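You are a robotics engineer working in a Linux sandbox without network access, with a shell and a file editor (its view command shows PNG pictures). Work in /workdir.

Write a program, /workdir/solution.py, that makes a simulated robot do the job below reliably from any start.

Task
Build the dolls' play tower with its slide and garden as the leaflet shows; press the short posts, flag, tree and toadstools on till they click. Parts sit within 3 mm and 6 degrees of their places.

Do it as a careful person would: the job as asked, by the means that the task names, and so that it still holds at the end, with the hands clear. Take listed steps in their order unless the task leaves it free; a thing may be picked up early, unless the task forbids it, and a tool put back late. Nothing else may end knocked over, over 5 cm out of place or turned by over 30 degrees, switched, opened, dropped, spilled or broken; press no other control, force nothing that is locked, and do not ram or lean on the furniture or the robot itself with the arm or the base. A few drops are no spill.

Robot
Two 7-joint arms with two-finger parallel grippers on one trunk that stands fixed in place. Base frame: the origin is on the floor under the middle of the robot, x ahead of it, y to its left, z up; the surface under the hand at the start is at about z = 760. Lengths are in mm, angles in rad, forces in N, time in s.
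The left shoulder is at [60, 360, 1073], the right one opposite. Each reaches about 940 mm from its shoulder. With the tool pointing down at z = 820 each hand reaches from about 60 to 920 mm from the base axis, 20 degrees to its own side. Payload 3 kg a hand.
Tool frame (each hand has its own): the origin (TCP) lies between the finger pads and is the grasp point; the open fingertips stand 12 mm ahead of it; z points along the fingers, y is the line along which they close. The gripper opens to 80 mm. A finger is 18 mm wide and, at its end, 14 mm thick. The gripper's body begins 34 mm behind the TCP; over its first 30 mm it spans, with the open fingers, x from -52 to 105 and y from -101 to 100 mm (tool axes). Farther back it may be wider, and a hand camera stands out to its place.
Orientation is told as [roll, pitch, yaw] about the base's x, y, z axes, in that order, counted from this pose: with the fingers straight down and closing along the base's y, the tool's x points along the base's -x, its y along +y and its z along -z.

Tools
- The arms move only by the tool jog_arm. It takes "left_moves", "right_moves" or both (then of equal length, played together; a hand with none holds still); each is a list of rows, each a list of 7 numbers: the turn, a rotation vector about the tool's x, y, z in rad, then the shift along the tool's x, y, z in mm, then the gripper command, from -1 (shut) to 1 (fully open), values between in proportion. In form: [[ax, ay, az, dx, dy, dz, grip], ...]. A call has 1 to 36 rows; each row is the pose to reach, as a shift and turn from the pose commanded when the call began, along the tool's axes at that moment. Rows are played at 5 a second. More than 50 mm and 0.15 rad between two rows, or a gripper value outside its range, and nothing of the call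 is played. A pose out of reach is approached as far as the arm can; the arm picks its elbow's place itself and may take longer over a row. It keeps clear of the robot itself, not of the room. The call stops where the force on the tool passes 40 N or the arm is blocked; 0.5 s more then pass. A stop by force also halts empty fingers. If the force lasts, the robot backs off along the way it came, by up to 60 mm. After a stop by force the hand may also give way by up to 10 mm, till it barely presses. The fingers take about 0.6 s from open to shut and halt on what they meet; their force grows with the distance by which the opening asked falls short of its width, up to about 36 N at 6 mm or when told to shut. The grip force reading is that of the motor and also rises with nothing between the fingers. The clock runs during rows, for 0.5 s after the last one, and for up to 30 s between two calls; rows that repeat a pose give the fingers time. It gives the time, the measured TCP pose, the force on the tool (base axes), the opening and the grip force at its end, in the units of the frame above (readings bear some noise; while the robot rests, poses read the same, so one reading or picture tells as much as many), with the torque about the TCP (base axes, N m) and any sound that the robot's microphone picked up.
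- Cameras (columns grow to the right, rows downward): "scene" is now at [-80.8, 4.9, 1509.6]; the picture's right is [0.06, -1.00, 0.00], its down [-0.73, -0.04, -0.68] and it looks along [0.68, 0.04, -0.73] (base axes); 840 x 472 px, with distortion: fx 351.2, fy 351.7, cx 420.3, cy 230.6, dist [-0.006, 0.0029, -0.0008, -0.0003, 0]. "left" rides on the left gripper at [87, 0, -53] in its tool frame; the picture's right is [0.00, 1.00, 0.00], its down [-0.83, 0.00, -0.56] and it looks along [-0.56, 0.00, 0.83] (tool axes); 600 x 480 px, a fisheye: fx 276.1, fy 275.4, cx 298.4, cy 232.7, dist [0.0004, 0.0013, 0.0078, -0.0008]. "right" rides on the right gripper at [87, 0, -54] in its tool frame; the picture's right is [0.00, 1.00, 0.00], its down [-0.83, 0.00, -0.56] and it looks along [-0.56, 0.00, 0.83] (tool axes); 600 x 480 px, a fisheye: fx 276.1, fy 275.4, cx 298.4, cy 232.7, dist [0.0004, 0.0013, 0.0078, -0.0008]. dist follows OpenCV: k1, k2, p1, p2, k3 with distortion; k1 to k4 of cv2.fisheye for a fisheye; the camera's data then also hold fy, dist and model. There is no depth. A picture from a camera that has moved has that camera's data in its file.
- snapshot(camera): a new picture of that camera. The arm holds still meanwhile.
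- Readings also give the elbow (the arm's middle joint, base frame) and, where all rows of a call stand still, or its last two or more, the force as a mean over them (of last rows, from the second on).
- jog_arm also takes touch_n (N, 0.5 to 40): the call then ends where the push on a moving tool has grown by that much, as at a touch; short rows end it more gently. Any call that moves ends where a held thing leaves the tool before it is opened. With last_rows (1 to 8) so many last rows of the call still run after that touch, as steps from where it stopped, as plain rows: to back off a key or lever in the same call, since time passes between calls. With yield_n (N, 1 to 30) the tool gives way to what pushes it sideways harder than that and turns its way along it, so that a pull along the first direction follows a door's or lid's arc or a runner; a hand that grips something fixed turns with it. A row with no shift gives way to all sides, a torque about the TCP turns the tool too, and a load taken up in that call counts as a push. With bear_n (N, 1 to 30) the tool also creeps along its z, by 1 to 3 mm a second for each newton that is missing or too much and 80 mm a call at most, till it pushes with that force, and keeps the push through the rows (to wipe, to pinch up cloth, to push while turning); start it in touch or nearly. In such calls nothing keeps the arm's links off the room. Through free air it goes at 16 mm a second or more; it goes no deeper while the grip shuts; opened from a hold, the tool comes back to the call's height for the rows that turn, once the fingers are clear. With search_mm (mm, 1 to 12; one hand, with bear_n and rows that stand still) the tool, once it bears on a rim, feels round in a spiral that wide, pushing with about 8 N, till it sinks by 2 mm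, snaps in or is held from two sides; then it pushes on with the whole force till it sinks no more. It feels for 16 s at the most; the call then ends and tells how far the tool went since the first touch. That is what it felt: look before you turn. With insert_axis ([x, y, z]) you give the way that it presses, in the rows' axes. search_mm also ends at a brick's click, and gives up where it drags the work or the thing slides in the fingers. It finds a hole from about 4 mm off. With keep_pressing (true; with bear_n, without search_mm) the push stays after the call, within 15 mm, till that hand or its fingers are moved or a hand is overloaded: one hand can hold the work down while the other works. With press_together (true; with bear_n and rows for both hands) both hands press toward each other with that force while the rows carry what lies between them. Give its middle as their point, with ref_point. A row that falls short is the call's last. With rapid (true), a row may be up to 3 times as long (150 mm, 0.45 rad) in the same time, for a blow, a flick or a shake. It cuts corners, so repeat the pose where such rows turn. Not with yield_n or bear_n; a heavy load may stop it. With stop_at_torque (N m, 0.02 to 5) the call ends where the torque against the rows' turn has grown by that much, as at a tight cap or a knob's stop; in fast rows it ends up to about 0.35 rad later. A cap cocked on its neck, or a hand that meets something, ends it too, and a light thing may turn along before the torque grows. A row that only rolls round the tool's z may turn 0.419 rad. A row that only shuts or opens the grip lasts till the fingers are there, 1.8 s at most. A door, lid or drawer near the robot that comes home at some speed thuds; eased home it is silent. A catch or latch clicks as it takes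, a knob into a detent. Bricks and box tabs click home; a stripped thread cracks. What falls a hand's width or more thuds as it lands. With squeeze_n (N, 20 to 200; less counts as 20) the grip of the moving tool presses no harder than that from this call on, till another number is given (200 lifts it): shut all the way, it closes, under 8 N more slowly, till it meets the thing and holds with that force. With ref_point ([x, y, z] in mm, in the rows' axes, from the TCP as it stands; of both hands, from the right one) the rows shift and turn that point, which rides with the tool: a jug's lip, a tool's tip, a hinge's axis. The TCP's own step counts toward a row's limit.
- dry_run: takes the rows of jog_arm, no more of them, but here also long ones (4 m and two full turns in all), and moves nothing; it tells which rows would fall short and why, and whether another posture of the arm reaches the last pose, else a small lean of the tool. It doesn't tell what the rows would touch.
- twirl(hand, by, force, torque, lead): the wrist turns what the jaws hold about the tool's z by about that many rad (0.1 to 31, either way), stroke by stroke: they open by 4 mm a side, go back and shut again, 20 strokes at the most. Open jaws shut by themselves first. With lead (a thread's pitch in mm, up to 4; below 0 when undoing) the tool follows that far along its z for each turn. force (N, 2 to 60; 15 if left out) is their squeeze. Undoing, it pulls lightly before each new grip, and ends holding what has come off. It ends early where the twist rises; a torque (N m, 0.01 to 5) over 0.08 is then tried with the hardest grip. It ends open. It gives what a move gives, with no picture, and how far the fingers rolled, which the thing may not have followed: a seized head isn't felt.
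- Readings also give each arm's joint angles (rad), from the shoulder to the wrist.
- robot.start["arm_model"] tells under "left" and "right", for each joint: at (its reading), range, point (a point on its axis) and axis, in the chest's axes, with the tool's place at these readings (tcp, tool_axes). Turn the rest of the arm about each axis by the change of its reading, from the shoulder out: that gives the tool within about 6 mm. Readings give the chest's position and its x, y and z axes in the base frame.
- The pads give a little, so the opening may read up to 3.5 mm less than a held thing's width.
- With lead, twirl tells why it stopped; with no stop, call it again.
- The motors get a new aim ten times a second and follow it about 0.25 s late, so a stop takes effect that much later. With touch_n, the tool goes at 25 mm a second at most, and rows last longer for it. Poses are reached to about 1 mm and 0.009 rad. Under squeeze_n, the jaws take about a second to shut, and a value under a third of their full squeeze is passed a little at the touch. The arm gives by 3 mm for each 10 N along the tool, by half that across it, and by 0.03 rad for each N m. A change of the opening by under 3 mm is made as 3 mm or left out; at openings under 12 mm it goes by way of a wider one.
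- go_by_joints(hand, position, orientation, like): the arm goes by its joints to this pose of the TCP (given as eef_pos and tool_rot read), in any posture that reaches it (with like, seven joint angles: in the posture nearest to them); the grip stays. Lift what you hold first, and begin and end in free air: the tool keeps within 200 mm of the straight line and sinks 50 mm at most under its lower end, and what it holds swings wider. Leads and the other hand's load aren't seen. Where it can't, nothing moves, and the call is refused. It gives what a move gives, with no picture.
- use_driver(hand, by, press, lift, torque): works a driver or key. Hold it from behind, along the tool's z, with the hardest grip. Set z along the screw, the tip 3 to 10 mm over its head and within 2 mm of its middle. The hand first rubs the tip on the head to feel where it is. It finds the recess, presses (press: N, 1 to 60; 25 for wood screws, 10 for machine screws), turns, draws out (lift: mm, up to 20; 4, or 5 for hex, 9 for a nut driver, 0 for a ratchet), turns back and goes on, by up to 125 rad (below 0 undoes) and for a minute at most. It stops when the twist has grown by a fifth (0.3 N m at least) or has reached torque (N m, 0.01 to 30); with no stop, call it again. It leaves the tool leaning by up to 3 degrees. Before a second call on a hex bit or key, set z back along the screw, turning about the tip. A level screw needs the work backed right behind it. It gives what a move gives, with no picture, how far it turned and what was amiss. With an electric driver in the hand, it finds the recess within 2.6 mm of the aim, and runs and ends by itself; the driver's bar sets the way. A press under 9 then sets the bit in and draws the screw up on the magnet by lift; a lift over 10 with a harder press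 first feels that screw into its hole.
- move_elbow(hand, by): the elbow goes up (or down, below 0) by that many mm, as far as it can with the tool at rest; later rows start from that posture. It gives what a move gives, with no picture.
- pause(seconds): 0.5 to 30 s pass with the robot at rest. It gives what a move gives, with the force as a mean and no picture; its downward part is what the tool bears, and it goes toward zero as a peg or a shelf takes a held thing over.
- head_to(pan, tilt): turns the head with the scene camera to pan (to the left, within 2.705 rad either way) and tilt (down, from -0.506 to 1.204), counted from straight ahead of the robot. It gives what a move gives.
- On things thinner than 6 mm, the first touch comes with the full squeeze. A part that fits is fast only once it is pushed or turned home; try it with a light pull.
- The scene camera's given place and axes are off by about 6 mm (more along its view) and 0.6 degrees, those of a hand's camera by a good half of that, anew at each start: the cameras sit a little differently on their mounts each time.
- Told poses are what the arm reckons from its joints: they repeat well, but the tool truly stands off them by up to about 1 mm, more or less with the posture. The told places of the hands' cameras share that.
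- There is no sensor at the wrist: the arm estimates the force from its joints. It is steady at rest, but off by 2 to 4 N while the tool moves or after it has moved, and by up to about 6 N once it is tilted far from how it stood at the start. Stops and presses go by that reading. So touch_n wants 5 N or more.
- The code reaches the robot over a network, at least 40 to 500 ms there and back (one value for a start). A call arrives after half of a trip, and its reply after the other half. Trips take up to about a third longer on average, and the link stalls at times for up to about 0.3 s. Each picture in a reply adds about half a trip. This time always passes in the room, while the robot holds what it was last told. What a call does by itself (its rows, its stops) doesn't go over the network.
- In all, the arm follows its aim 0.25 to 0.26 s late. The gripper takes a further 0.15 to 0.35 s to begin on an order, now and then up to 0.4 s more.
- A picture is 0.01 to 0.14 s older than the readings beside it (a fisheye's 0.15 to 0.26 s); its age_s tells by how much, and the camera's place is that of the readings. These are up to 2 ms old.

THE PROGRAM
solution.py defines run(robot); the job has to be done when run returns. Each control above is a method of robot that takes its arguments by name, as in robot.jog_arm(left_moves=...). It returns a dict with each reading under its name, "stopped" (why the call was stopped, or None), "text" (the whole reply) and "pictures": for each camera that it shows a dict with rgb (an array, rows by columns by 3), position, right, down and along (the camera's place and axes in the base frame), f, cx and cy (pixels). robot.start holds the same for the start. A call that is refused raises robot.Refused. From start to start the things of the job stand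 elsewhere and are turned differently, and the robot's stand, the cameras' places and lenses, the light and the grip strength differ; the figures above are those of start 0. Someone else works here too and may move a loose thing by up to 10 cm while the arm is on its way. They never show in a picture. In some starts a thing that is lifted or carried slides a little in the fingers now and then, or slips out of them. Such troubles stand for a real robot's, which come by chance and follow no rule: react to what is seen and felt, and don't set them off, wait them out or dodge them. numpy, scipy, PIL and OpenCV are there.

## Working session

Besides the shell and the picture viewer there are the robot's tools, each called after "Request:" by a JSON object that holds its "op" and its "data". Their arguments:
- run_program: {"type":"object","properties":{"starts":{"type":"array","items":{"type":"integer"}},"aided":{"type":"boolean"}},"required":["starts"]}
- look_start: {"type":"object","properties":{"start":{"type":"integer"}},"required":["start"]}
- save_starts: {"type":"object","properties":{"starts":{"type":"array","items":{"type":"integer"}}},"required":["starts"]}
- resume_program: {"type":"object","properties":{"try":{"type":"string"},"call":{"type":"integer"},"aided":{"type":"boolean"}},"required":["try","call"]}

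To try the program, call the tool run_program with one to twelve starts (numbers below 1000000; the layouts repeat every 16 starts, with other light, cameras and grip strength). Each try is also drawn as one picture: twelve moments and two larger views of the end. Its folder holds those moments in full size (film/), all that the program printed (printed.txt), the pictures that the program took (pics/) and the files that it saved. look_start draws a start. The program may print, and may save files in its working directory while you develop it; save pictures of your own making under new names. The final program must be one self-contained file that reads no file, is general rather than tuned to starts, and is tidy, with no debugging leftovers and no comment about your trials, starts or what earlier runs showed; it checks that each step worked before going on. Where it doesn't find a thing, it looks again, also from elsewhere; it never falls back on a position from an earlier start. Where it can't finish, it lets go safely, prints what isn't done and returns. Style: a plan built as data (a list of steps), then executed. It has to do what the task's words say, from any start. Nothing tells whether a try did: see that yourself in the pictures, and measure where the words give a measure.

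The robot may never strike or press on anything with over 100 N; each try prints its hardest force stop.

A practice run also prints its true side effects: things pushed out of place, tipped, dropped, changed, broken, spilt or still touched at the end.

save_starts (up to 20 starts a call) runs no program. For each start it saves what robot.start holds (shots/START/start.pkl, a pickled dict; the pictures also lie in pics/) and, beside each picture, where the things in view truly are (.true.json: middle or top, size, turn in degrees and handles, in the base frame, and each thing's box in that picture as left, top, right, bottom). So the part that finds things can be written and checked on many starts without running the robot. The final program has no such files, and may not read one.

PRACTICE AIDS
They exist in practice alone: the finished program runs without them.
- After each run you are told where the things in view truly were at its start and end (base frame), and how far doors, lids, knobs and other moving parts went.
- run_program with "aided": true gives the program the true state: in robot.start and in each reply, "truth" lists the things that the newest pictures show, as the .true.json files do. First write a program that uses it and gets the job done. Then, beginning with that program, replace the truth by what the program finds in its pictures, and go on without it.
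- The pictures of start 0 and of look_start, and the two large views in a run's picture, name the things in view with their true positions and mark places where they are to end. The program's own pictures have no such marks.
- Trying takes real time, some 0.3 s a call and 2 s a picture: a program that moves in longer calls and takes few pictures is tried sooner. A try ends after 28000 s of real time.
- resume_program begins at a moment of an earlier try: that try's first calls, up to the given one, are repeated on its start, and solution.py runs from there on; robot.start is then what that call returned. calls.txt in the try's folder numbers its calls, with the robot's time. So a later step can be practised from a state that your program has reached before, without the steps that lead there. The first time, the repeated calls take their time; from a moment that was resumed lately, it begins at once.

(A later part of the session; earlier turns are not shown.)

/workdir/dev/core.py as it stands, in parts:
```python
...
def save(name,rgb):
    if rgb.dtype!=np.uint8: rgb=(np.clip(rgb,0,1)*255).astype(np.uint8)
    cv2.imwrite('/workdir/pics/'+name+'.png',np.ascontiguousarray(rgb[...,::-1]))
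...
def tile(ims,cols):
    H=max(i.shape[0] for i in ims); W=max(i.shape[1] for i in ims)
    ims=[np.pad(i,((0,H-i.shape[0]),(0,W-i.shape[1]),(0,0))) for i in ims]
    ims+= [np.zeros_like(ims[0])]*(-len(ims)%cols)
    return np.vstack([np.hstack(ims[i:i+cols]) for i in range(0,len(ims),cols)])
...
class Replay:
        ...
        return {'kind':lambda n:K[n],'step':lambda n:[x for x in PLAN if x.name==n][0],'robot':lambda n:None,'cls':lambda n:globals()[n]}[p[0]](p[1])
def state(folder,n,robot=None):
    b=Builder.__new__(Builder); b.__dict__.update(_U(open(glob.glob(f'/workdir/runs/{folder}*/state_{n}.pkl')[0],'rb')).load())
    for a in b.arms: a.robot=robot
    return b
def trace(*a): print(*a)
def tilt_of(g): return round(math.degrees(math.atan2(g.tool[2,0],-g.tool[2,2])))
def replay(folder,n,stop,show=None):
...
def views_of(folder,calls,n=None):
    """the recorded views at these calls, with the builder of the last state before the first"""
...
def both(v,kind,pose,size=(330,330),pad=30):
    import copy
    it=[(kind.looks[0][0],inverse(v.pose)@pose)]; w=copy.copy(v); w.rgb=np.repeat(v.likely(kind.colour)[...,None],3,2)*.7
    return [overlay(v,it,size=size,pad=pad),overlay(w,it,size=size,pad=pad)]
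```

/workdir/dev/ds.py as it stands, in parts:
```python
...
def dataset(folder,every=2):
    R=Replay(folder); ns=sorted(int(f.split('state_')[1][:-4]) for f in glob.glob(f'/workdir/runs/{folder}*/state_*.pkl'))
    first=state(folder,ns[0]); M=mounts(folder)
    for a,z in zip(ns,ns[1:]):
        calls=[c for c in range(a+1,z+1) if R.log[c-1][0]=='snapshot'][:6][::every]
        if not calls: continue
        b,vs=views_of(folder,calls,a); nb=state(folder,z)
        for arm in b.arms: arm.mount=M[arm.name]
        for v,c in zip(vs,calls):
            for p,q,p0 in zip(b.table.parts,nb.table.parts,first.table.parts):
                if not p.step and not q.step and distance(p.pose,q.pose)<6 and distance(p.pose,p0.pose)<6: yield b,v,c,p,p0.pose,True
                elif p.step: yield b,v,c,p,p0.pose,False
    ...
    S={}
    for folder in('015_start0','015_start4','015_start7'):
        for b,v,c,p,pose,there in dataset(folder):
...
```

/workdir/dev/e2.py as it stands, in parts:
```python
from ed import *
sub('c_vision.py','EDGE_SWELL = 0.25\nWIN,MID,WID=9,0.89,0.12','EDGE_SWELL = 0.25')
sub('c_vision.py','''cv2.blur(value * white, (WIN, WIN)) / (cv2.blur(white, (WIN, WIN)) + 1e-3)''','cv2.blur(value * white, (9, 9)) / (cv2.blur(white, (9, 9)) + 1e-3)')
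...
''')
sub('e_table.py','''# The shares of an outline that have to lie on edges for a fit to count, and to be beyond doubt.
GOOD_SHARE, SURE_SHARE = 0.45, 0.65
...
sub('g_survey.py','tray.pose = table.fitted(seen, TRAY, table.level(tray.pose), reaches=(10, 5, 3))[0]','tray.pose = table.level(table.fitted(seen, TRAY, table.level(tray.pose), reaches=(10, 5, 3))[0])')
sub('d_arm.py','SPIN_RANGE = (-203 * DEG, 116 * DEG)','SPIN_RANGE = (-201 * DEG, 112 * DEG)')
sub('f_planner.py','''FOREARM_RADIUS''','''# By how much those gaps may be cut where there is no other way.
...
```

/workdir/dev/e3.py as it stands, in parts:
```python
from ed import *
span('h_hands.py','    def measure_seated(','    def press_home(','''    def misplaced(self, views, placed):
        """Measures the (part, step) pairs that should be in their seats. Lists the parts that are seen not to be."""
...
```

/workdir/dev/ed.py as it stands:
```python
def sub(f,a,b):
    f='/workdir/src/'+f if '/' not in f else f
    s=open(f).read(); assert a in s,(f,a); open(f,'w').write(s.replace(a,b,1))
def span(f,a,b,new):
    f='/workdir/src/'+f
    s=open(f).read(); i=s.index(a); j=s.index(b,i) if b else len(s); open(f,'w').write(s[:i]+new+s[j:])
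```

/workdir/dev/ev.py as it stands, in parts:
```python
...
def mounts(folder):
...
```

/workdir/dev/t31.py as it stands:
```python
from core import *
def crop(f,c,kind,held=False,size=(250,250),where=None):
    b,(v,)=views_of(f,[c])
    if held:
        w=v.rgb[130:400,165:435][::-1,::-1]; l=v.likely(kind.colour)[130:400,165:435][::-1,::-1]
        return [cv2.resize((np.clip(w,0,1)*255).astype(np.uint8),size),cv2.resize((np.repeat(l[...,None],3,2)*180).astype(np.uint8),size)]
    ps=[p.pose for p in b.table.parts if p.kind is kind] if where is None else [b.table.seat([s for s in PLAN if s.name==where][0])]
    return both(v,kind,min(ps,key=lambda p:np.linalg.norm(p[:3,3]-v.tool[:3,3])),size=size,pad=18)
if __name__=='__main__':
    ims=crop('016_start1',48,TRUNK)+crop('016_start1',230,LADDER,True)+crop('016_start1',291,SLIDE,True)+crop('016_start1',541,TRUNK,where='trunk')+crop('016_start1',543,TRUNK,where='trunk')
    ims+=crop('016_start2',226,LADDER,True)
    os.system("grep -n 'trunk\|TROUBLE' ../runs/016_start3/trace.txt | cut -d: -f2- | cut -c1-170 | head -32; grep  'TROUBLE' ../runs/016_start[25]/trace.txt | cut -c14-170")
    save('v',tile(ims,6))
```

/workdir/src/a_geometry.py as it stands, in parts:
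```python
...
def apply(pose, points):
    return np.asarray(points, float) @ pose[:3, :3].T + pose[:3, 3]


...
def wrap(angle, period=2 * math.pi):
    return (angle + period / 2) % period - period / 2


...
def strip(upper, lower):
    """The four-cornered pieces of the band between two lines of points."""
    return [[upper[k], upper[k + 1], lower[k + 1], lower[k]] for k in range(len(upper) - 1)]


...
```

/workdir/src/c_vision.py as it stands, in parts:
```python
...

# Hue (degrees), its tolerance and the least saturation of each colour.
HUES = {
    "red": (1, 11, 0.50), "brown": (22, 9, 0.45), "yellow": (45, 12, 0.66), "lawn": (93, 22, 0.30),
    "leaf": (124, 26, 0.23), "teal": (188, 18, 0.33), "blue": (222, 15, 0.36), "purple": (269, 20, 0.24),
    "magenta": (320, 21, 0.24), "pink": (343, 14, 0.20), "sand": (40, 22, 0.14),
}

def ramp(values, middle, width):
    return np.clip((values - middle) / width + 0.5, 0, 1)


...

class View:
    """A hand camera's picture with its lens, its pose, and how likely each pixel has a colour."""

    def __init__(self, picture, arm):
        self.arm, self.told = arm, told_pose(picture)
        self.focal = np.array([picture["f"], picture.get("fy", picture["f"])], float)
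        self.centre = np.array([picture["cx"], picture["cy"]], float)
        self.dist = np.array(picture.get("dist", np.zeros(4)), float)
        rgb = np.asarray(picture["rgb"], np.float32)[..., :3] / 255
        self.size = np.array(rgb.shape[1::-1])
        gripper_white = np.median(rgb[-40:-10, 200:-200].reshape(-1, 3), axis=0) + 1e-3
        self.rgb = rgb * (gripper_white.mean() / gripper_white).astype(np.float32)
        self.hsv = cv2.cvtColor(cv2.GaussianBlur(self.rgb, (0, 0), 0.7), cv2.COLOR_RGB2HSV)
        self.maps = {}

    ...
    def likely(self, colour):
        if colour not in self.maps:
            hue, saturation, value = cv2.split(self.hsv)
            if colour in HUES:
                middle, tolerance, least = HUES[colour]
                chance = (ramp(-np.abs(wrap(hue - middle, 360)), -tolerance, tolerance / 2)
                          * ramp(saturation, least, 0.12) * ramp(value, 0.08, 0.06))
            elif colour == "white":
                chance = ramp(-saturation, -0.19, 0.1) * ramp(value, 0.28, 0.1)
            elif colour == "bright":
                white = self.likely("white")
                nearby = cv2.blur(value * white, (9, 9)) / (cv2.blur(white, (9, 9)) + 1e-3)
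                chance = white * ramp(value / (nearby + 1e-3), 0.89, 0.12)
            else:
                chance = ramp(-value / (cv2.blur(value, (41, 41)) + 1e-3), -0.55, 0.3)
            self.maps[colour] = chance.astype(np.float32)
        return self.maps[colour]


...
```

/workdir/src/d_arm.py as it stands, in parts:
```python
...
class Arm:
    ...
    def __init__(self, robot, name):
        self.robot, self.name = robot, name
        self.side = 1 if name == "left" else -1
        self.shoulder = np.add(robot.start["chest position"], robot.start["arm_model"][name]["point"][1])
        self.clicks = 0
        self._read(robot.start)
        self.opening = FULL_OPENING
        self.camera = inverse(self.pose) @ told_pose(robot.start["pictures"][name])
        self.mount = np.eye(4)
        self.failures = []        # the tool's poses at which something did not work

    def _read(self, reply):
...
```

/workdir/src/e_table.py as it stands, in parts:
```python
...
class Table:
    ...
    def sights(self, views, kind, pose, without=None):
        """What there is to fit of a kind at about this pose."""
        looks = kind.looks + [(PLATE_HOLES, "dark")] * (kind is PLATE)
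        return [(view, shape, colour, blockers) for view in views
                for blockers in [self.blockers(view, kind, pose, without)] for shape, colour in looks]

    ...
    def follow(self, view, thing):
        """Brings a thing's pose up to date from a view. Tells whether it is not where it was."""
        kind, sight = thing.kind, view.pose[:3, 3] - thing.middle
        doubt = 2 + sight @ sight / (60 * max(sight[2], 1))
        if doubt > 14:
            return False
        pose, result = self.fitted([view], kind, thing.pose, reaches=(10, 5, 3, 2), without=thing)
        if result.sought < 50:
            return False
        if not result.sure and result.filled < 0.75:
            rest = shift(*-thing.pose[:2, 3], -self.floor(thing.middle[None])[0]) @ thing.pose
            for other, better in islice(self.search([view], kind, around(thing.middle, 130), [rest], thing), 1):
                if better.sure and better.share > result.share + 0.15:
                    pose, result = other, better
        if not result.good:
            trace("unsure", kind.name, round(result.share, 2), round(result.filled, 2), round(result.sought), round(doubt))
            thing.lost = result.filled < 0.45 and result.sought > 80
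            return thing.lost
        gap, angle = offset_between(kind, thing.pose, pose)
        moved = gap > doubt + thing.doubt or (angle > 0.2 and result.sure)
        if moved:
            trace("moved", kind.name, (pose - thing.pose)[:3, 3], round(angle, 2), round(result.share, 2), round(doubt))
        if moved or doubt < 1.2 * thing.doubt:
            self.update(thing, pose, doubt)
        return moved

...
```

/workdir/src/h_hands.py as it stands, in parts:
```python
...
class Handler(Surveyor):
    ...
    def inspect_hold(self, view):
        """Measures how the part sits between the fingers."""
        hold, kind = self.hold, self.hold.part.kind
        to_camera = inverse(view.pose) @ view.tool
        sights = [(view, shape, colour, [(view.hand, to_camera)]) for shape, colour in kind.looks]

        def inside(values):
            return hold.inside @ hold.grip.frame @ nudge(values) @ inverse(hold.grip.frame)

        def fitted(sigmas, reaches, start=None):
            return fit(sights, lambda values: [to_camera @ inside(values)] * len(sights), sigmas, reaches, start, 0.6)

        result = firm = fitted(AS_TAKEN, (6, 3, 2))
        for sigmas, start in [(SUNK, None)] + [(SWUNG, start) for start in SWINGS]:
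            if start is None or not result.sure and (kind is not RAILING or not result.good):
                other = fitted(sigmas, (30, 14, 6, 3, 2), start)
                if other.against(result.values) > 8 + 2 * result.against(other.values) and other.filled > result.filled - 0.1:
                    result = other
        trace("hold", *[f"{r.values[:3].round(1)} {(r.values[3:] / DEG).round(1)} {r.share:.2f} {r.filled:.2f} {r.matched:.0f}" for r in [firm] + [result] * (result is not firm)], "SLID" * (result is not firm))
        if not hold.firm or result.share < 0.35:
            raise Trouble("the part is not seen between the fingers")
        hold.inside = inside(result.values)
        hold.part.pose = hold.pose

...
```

View /workdir/pics/v.png

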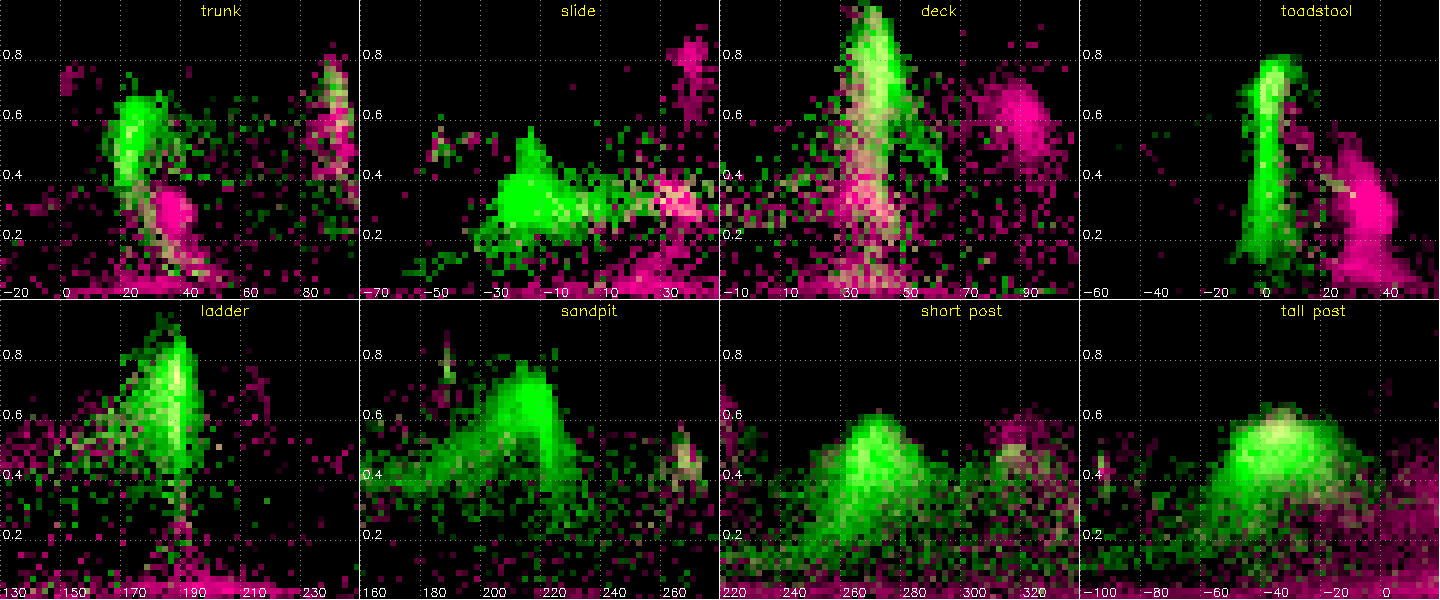

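```bash
cd /workdir/dev; python - <<'E'
from ed import *
span('c_vision.py','# Hue (degrees)','def ramp','''# Each colour's ranges of hue (degrees) and saturation.
COLOURS = {
    "red": [(-10, 13, 0.45, 2), (-5, 8, 0.3, 2)], "brown": [(13, 30, 0.3, 0.74), (13, 48, 0.46, 0.72)],
    "yellow": [(32, 60, 0.6, 2)], "sand": [(18, 62, 0.14, 2)], "lawn": [(71, 115, 0.3, 2)], "leaf": [(99, 150, 0.23, 2)],
    "teal": [(160, 204, 0.28, 2)], "blue": [(200, 236, 0.3, 2)], "purple": [(244, 294, 0.2, 2)],
    "magenta": [(298, 344, 0.26, 2)], "pink": [(-32, 14, 0.16, 0.56)],
}


''')
sub('c_vision.py','''        gripper_white = np.median(rgb[-40:-10, 200:-200].reshape(-1, 3), axis=0) + 1e-3
        self.rgb = rgb * (gripper_white.mean() / gripper_white).astype(np.float32)
''','''        self.rgb = rgb * arm.white_balance
''')
span('c_vision.py','            if colour in HUES:','            elif colour == "white"','''            if colour in COLOURS:
                chance = ramp(value, 0.08, 0.06) * np.maximum.reduce([
                    ramp(-np.abs(wrap(hue - (first + last) / 2, 360)), (first - last) / 2, 6)
                    * ramp(saturation, least, 0.1) * ramp(-saturation, -most, 0.1) for first, last, least, most in COLOURS[colour]])
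''')
sub('c_vision.py','''class View:''','''def white_balance(picture):
    """The gains that make the white palm at the picture's foot look white."""
    palm = np.median(np.asarray(picture["rgb"])[-40:-10, 200:-200, :3].reshape(-1, 3), axis=0) + 1
    return (palm.mean() / palm).astype(np.float32)


class View:''')
sub('d_arm.py','''        self.mount = np.eye(4)
''','''        self.mount = np.eye(4)
        self.white_balance = white_balance(robot.start["pictures"][name])
''')
sub('h_hands.py','''        sights = [(view, shape, colour, [(view.hand, to_camera)]) for shape, colour in kind.looks]
''','''        sights = self.table.sights([view], kind, view.tool @ hold.inside, hold.part)
''')
sub('/workdir/dev/core.py','''    for a in b.arms: a.robot=robot
''','''    for a in b.arms:
        a.robot=robot
        if not hasattr(a,'white_balance'): a.white_balance=_wb(folder)[a.name]
''')
sub('/workdir/dev/core.py','def state(','''@cache
def _wb(folder): return {a:white_balance(p) for a,p in Replay(folder).start['pictures'].items()}
def state(''')
sub('/workdir/dev/ds.py',"for folder in('015_start0','015_start4','015_start7'):","for folder in('015_start0','015_start4','015_start7','016_start1','016_start2','016_start3','016_start5'):")
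sub('/workdir/dev/ds.py',"M=mounts(folder)","M=mounts(folder) if folder<'016' else {a.name:a.mount for a in first.arms}")
sub('/workdir/dev/ds.py',"        for v,c in zip(vs,calls):\n","        for v,c in zip(vs,calls):\n            if [kk[v.arm.name+'_moves'][-1][6] for nn,kk,_ in R.log[:c] if nn=='jog_arm' and v.arm.name+'_moves' in kk][-1]==-1: continue\n")
sub('/workdir/dev/ds.py',"every=2","every=1")
sub('/workdir/dev/ds.py',"[:6]","[:9]")
E
time python ds.py all; python t31.py 2>&1 >/dev/null | grep -v Warn
```

```text
crown      there n 158 share [0.   0.54 0.69 0.81] filled [0.   0.69 0.82 0.88] off [1.92 3.81] worst [[503, 2], [256, 4]]
deck       gone  n 149 share [0. 0. 0. 0.] filled [0. 0. 0. 0.] off  worst [[263, 0], [267, 0]]
deck       there n  75 share [0.17 0.3  0.66 0.82] filled [0.27 0.37 0.88 0.94] off [2.18 4.09] worst [[53, 2], [59, 2]]
flag       gone  n  29 share [0.03 0.01 0.   0.  ] filled [0.14 0.05 0.   0.  ] off  worst [[611, 5], [609, 5]]
flag       there n  61 share [0.   0.71 0.84 0.91] filled [0.   0.71 0.93 0.94] off [1.15 2.62] worst [[54, 3], [54, 1]]
ladder     gone  n  99 share [0.22 0.   0.   0.  ] filled [0.61 0.   0.   0.  ] off  worst [[512, 1], [514, 1]]
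railing    gone  n 190 share [0.88 0.41 0.32 0.24] filled [0.93 0.68 0.52 0.42] off  worst [[419, 1], [482, 5]]
railing    there n 153 share [0.19 0.45 0.67 0.75] filled [0.21 0.63 0.86 0.94] off [2.01 5.54] worst [[127, 1], [227, 3]]
roof       gone  n   5 share [0. 0. 0. 0.] filled [0. 0. 0. 0.] off  worst [[630, 4], [591, 1]]
roof       there n 107 share [0.68 0.73 0.87 0.94] filled [0.88 0.99 1.   1.  ] off [1.55 3.62] worst [[326, 5], [246, 4]]
sandpit    gone  n  63 share [0. 0. 0. 0.] filled [0. 0. 0. 0.] off  worst [[240, 0], [242, 0]]
short post gone  n 536 share [0.25 0.   0.   0.  ] filled [0.45 0.   0.   0.  ] off  worst [[132, 5], [129, 4]]
short post there n 124 share [0.42 0.62 0.69 0.75] filled [0.77 0.81 0.88 0.9 ] off [1.7  3.86] worst [[88, 5], [106, 2]]
slide      gone  n  27 share [0. 0. 0. 0.] filled [0. 0. 0. 0.] off  worst [[459, 4], [461, 4]]
slide      there n  38 share [0.81 0.86 0.91 0.92] filled [0.97 0.98 1.   1.  ] off [1.09 2.31] worst [[64, 1], [52, 3]]
tall post  gone  n 169 share [0.85 0.   0.   0.  ] filled [1. 0. 0. 0.] off  worst [[399, 4], [401, 4]]
tall post  there n 525 share [0.37 0.69 0.82 0.9 ] filled [0.47 0.84 0.98 1.  ] off [1.17 3.46] worst [[225, 3], [203, 5]]
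toadstool  gone  n  26 share [0.46 0.14 0.07 0.  ] filled [0.7  0.45 0.36 0.  ] off  worst [[585, 4], [607, 5]]
toadstool  there n 224 share [0.67 0.77 0.82 0.88] filled [0.74 0.9  0.96 1.  ] off [1.21 3.35] worst [[575, 1], [246, 7]]
trunk      gone  n  31 share [0.04 0.01 0.   0.  ] filled [0.04 0.01 0.   0.  ] off  worst [[577, 4], [575, 1]]
trunk      there n  62 share [0.71 0.76 0.88 0.94] filled [0.72 0.87 0.9  1.  ] off [0.95 2.42] worst [[171, 3], [348, 7]]
  os.system("grep -n 'trunk\|TROUBLE' ../runs/016_start3/trace.txt | cut -d: -f2- | cut -c1-170 | head -32; grep  'TROUBLE' ../runs/016_start[25]/trace.txt | cut -c14-170")
real	1m8.035s
user	1m16.483s
sys	0m1.041s
```

View /workdir/pics/v.png

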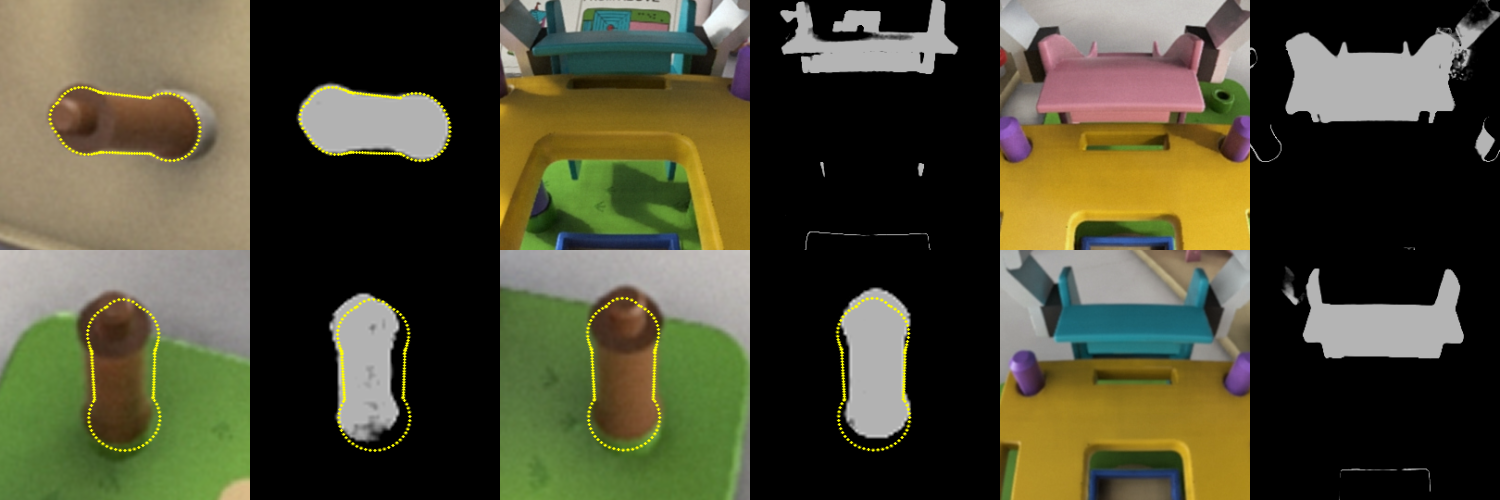

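```bash
cd /workdir/dev; cat > t26.py <<'E'
from ds import *
ims=[]; cnt={}
for folder in('016_start1','016_start2','016_start3','016_start5'):
    for b,v,c,p,pose,there in dataset(folder):
        sight=v.pose[:3,3]-apply(pose,p.kind.solid.middle); doubt=2+sight@sight/(60*max(sight[2],1))
        if doubt>14 or p.kind.name not in('deck','flag','crown','railing'): continue
        f,r=b.table.fitted([v],p.kind,pose,reaches=(10,5,3,2),without=p)
        if r.sought>=50 and (r.filled<.5 if there else r.good) and cnt.get((p.kind,there),0)<3:
            cnt[p.kind,there]=cnt.get((p.kind,there),0)+1; print(folder,c,p.kind.name,there,round(r.share,2),round(r.filled,2),round(r.sought),round(doubt)); ims+=both(v,p.kind,f,size=(200,200),pad=20)
save('v',tile(ims,8))
E
python t26.py
```

```text
016_start1 127 railing True 0.23 0.21 107 6
016_start1 419 railing False 0.88 0.93 56 7
016_start1 610 railing False 0.47 0.62 139 7
016_start2 53 deck True 0.17 0.27 195 12
016_start2 59 deck True 0.18 0.27 201 12
016_start2 482 railing False 0.5 0.67 62 10
016_start2 503 crown True 0.0 0.0 52 12
016_start3 54 flag True 0.0 0.0 79 8
016_start3 140 deck True 0.28 0.3 167 11
016_start3 225 railing True 0.46 0.48 259 6
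016_start3 227 railing True 0.44 0.45 125 6
```

View /workdir/pics/v.png

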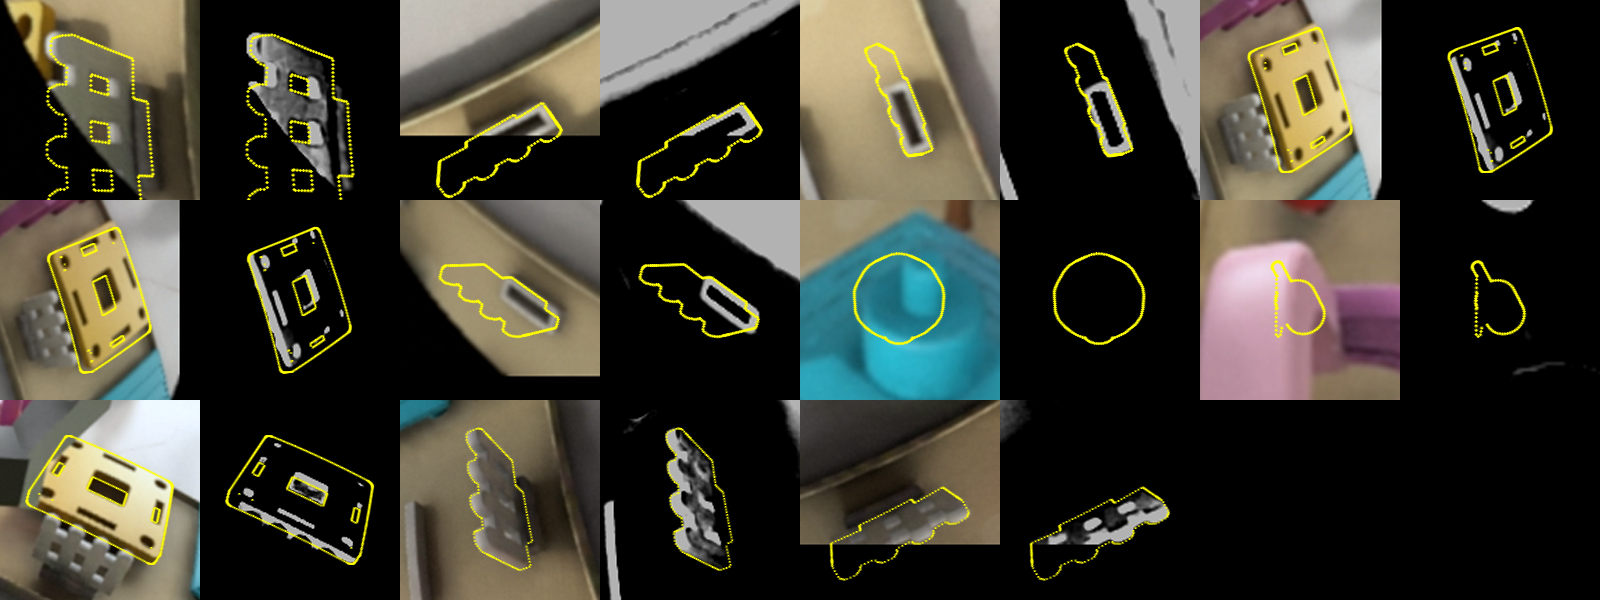

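```bash
cd /workdir/dev; python - <<'E'
from ed import *
sub('c_vision.py','''                white = self.likely("white")
                nearby''','''                palest = np.clip(0.75 * cv2.blur(saturation, (41, 41)), 0.19, 0.28)
                white = ramp(palest - saturation, 0, 0.08) * ramp(value, 0.22, 0.1)
                nearby''')
sub('e_table.py','thing.lost = result.filled < 0.45 and result.sought > 80','thing.lost = result.filled < 0.45 and result.sought > 80 and doubt < 10')
E
python ds.py railing; cd ..; sed -n '/state toadstool 1/,/\[632\]/p' runs/016_start1/trace.txt | cut -c1-170 | head -20; sed -n '/state flag/,/\[600\]/p' runs/016_start2/trace.txt | grep -v "plate \[.*\] 0" | cut -c1-150 | head -70
```

```text
railing    gone  n 189 share [0.88 0.42 0.32 0.24] filled [0.96 0.68 0.53 0.43] off  worst [[419, 1], [482, 5]]
railing    there n 154 share [0.22 0.52 0.7  0.76] filled [0.47 0.72 0.92 0.96] off [2.01 5.08] worst [[127, 1], [225, 3]]
[593] state toadstool 1
[593] == toadstool toadstool 1 left 24 24 (0, 0, 19) 3.3
[598] part [ 0.31 -0.46 -0.45  0.    0.    0.  ] 0.88 0.91 254
[603] hold [ 0.4 -0.   0.4] [0.  0.1 0. ] 0.85 1.00 122 
[603] plate [ 2.06  1.08 -0.63] [ 0.   -0.04  0.07] 0.91 500
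[603] off [-4.04 13.45 58.29] 0.2
[604] TROUBLE stopped in row 5 (left hand): the held thing left the tool; the commanded pose is now the measured one
[614] locate toadstool
[622] locate toadstool
[630] locate toadstool
[636] locate toadstool
[644] locate toadstool
[650] locate toadstool
[650] == toadstool toadstool 1 left 24 24 (0, 0, 19) 3.5
[656] part [-0.03 -0.04 -0.06  0.   -0.   -0.  ] 0.92 0.95 263
[661] hold [0.6 0.1 1. ] [-0.1  0.1 -0. ] 0.79 0.87 113 
[661] plate [ 0.93 -0.91  0.18] [ 0.02 -0.01 -0.12] 0.88 477
[661] off [-2.82 15.   57.61] 0.3
[663] hold [-0.3  0.   0.1] [-0.  -0.1 -0. ] 0.79 0.87 114 
[663] plate [0.01 0.17 0.2 ] [ 0.02 -0.03  0.07] 0.84 874
[530] state flag
[530] == flag flag left 8 8 (0, 0, 9) 1.5
[535] part [-0.21 -0.   -0.03 -0.    0.   -0.02] 0.78 0.92 288
[540] hold [ 0.4 -0.2  0.1] [0.1 0.1 0. ] 0.83 0.88 131 
[540] host [-0.08 -1.85 -0.98] [ 0.   -0.05  0.  ] 0.91 514
[540] off [-0.37 -1.69 57.67] 0.5
[542] hold [ 1.  -0.   0.5] [ 0.1 -0.   0. ] 0.81 0.81 124 
[542] host [ 0.49 -0.94 -1.32] [ 0.04 -0.39 -0.07] 0.95 1180
[542] off [-1.    0.16 24.07] 0.5
[544] hold [0. 0. 0.] [ 0.1 -0.1  0. ] 0.78 0.81 119 
[544] host [ 0.39 -0.91 -1.16] [ 0.01 -0.45 -0.09] 0.94 1294
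[544] off [-0.18 -0.46 12.53] 0.3
[546] lined [ 0.16 -0.16 12.24] 0.3
[547] heard snap
[547] sunk [ 0.29 -0.37 -0.06] [-0.3 -0.4  1.5]
[552] placed flag [-0.68  1.5  -4.07] [ 0.17 -0.07  0.18] 0.73 0.89 210 plate [557.7  107.76 760.  ]
[558] placed flag [-0.48  0.38 -4.32] [ 0.04 -0.18 -1.06] 0.54 0.72 177 plate [557.36 108.03 760.  ]
[558] TROUBLE the flag does not sit in its place
[560] unsure flag 0.49 0.49 120 5
[560] == flag flag left 1 0 (0, 0, 9) 1.4
[564] part [ 0.83 -0.98  0.07 -0.    0.   -0.  ] 0.87 1.0 189
[569] hold [1.9 0.1 0.4] [-0.2 -0.  -0. ] 1.00 1.00 155 
[569] unsure crown 0.0 0.0 84 11
[569] unsure toadstool 0.0 0.0 70 9
[569] TROUBLE not where it was: crown
[571] => flag 0.4
[573] hold [ 0.2 -0.  -0.1] [-0.2  0.1 -0. ] 0.98 1.00 152 
[573] unsure toadstool 0.0 0.0 69 9
[573] host [0. 0. 0.] [0. 0. 0.] 0.0 0
[573] off [-0.23  0.31 57.68] 0.6
[575] hold [ 0.2 -0.1 -0.2] [-0.1  0.   0. ] 0.98 1.00 152 
[575] host [-3.9  -0.27  0.11] [0.02 0.05 2.43] 0.3 212
[575] off [-3.19  0.57 22.52] 2.2
[577] hold [ 0.2 -0.  -0.1] [-0.1  0.   0. ] 1.00 1.00 156 
[577] host [-4.46 -8.22  0.56] [-0.21  0.11  4.05] 0.59 424
[577] off [-2.45 -6.84 12.24] 1.9
[580] lined [ 0.36 -0.02 12.26] 0.2
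[581] sunk [ 0.45 -0.42  4.06] [-0.6  0.9  2.4]
[583] sunk [ 1.03 -0.52 -0.35] [-1.1  1.5  1.2]
[584] press 18 -0.1 [-0.2 -0.6  3.5]
[585] press 27 -0.2 [-1.  -0.3  4.4]
[586] press 33 -0.2 [ 0.4 -1.8  5.4]
[591] placed flag [  0.41   1.28 -12.67] [-0.4   0.04 -1.08] 0.1 0.55 16 plate [556.92 107.77 760.  ]
[597] unsure plate 0.47 0.5 369 9
[597] placed flag [  0.56   1.57 -14.11] [-0.52  0.06 -1.62] 0.09 0.32 18 plate [557.25 107.82 760.  ]
[597] TROUBLE the flag does not sit in its place
[599] unsure flag 0.29 0.38 168 5
[599] unsure plate 0.48 0.5 367 9
[605] locate flag
[611] locate flag
[619] locate flag
[627] locate flag
[635] locate flag
[642] short 21.116781255038337 0.5228929793259275 
right_joint angles: [-2.525, 1.007, 2.295, 2.529, -0.691, 1.457, 0.63]
right_elbow: [-98.1, -548.0, 1288.0]
left joints allow a turn about the tool's z of: [0.0, -3.84]
chest position: [-0.0, 0.0, 1073.0]
chest axes: [[1.0, 0.0, 0.0], [0.0, 1.0, 0.0], [0.0, 0.0, 1.0]]
head pan, tilt: [0.059, 0.819]
[643] locate flag
[649] locate flag
[655] locate flag
[663] locate flag
[671] locate flag
[679] locate flag
[686] short 21.21768555777752 0.5309159117264953 right_joint angles: [-2.506, 1.028, 2.283, 2.527, -0.705, 1.468, 0.637]
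right_elbow: [-97.9, -555.1, 1282.0]
left joints allow a turn about the tool's z of: [0.0, -3.84]
chest position: [-0.0, 0.0, 1073.0]
```

```bash
cd /workdir/dev; cat > pics.py <<'E'
from core import *
# pics.py FOLDER cols scale call…  : recorded pictures, turned upright
f=sys.argv[1]; cols=int(sys.argv[2]); k=float(sys.argv[3]); b,vs=views_of(f,[int(c) for c in sys.argv[4:]]); ims=[]
for c,v in zip(sys.argv[4:],vs):
    im=cv2.resize((np.clip(v.rgb[:420,60:540],0,1)*255).astype(np.uint8)[::-1,::-1],None,fx=k,fy=k,interpolation=cv2.INTER_AREA if k<1 else cv2.INTER_CUBIC); cv2.putText(im,c,(4,16),0,.6,(255,0,0),2); ims.append(im)
save('v',tile(ims,cols))
E
python pics.py 016_start1 4 .8 598 600 605 608 610 612 614 618
```

```text
(no output)
```

View /workdir/pics/v.png

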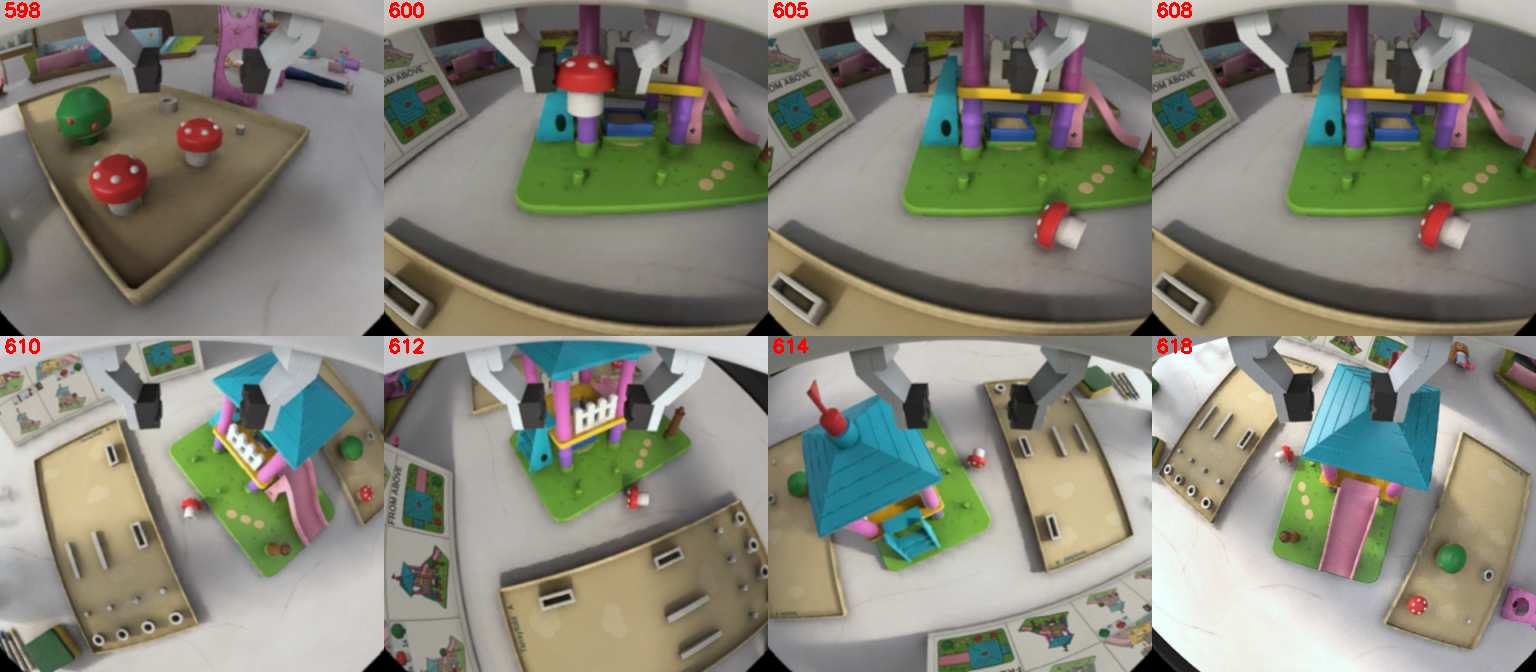

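```bash
cd /workdir; python - <<'E'
import re,glob,numpy as np
np.set_printoptions(precision=1,suppress=True,linewidth=200)
S={};F={}
for f in sorted(glob.glob('runs/016*/trace.txt')):
    name=None
    for l in open(f):
        m=re.match(r'\[\d+\] placed (\D+?) ?\d? \[(.*?)\] \[(.*?)\] (\S+)',l)
        if m and float(m[4])>.55: S.setdefault(m[1].strip(),[]).append([float(x) for x in (m[2]+' '+m[3]).split()])
        m=re.match(r'\[\d+\] state (\D+)',l)
        if m: name=m[1].strip()
        m=re.match(r'\[\d+\] sunk \[(.*?)\]',l)
        if m: F.setdefault((name,f[-11]),[]).append(float(m[1].split()[2]))
for k,a in S.items():
    a=np.array(a); print(f'{k:11s}{len(a):3d} z mean {a[:,2].mean():.1f} sd {a[:,2].std():.1f} max {a[:,2].max():.1f} xy max {np.hypot(a[:,0],a[:,1]).max():.1f} ang max',np.abs(a[:,3:]).max(0),'| sunk',*[np.array(v) for (n,s),v in F.items() if n==k])
E
grep -A3 "\[198\]" runs/016_start3/trace.txt | cut -c1-200 | head -8; grep -B8 "\[198\] short" runs/016_start3/trace.txt | cut -c1-150;  grep "\[231\]" runs/016_start3/trace.txt | cut -c1-150;  grep "\[23[0-9]\]\|\[256\]\|\[29[01]\]" runs/016_start5/trace.txt | cut -c1-150
```

```text
sandpit      5 z mean -0.4 sd 0.7 max 0.5 xy max 1.3 ang max [0.6 0.8 1.1] | sunk [ 0.8  4.  -0.7] [ 0.9 -0.1] [1.1 0.7] [0.5 3.4]
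short post  17 z mean 0.1 sd 0.5 max 1.0 xy max 1.1 ang max [0.5 0.8 0.2] | sunk [1.9 1.  0.5 1.6] [ 1.3  7.8  1.  10.6  2.6  9.   1.7] [1.7 1.9 2.  9.5 2.1] [0.1 9.8 8.8 1.8 2.  9.5 2.5]
deck         5 z mean -0.2 sd 0.7 max 0.4 xy max 1.5 ang max [0.9 0.5 0.9] | sunk [0.5] [-0.2] [-0.2] [-0.7]
ladder       5 z mean 0.6 sd 1.1 max 2.4 xy max 2.3 ang max [0.4 1.2 1.1] | sunk [0.4 1.7] [0.9 8.3 8.3 8.1 8.3 8.  8.1 8.4 8.  2.9] [8.2 0.8] [8.5 8.1 2. ]
slide        4 z mean -1.0 sd 1.3 max 0.9 xy max 1.9 ang max [0.3 1.6 1.2] | sunk [-0.4  0.5] [0.2] [7.3 6.9 5.5 1.1] [7.2 5.2 5.5 5.2 2.3]
railing     10 z mean -0.5 sd 0.8 max 0.5 xy max 1.2 ang max [0.5 0.2 0.6] | sunk [10.   9.   8.4  2.6 -0.2] [0.9 7.  0.7] [1.  0.8] [1.  0.1]
tall post   20 z mean -0.5 sd 0.4 max 0.5 xy max 1.4 ang max [0.4 0.4 0.4] | sunk [-0.1 11.6 -0.9 -0.1 11.7 -0.3] [11.4 -0.3 -0.7 -0.7 11.  -0.4] [-0.4 -0.8 11.6 -0.1 -0.2] [-0.6 -0.7 -0.9 -0.4]
roof         5 z mean -1.1 sd 0.4 max -0.5 xy max 0.8 ang max [0.3 0.7 0.3] | sunk [0.4] [-0.6] [-0.6] [-0.9]
flag         4 z mean -2.7 sd 1.3 max -0.7 xy max 1.6 ang max [0.8 0.5 3. ] | sunk [-1.1] [-0.1  4.1 -0.3] [1.2]
toadstool    5 z mean -1.1 sd 0.6 max -0.4 xy max 1.6 ang max [0.2 0.4 0.2] | sunk [6.2 5.5 6.8 7.5 0.3] [ 7.5  7.5  7.1  7.2  7.1  7.5  7.3  7.2  6.8  6.8  7.5  7.1  7.5  5.2 -0.3  7.8  7.7  7.7  7.7  7.5  7.6  7.3  7.2  7.9  7.8  7.8  7.8  7.5  7.7  7.5  7.6 -0.1]
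trunk        1 z mean 0.7 sd 0.0 max 0.7 xy max 0.5 ang max [0.1 0.6 0. ] | sunk [0.9] [8.7 0.1] [ 8.6 -0.1] [2.1]
crown        1 z mean 0.7 sd 0.0 max 0.7 xy max 0.7 ang max [0. 0. 0.] | sunk [8.4 1.4]
[198] short 16.780283672306783 0.011211593330102425 ht_joint angles: [-0.389, -0.625, -0.068, 2.592, -0.04, 1.173, 0.033]
right_elbow: [-50.9, -319.9, 1378.0]
left joints allow a turn about the tool's z of: [4.538, -1.745]
chest position: [-0.0, 0.1, 1073.0]
--
[198] TROUBLE the arm fell short
[207] still there deck
[207] unsure tall post 0.43 0.68 90 6
[188] plate [ 0.1  -0.03 -0.14] [0.04 0.08 0.01] 0.92 1199
[188] off [-0.52  0.04 15.86] 0.2
[191] lined [ 0.24 -0.25 15.38] 0.3
[192] sunk [ 0.04 -0.15  9.48] [0.  1.9 1.7]
[194] sunk [-1.06  0.05  2.08] [-0.3  1.6  2.2]
[195] press 18 -0.1 [-1.1  1.5  0.8]
[196] heard snap
[196] press 27 -1.5 [-5.6  2.5 25.8]
[198] short 16.780283672306783 0.011211593330102425 ht_joint angles: [-0.389, -0.625, -0.068, 2.592, -0.04, 1.173, 0.033]
[231] moved ladder [89.7   3.14  0.59] 0.24 0.91 5
[231] TROUBLE not where it was: ladder
[234] plate [ 1.97  0.19 -0.33] [-0.03  0.15  0.02] 0.76 778
[234] placed ladder [-1.6  -0.58  0.15] [0.37 0.74 1.08] 0.69 0.95 1057 plate [630.89 -26.83 760.  ]
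[234] state slide
[234] == slide slide right 21 16 (-34, -23.75, 69) 8.1
[237] unsure slide 0.41 0.71 206 6
[239] unsure slide 0.42 0.65 216 6
[239] part [-0.83  0.19  0.17 -0.   -0.    0.  ] 0.44 0.73 185
[239] TROUBLE the slide does not show clearly
[256] hold [ 1.7 -0.4  0.1] [ 0.  -2.3  0.5] 0.87 0.99 276 
[256] moved railing [ 26.19 -90.01  -4.01] 1.53 0.69 7
[256] TROUBLE not where it was: railing
[291] unsure railing 0.04 1.0 343 8
[291] part [ 0.   -0.01  0.   -0.   -0.    0.  ] 0.0 1.0 0
[291] TROUBLE the railing does not show clearly
```

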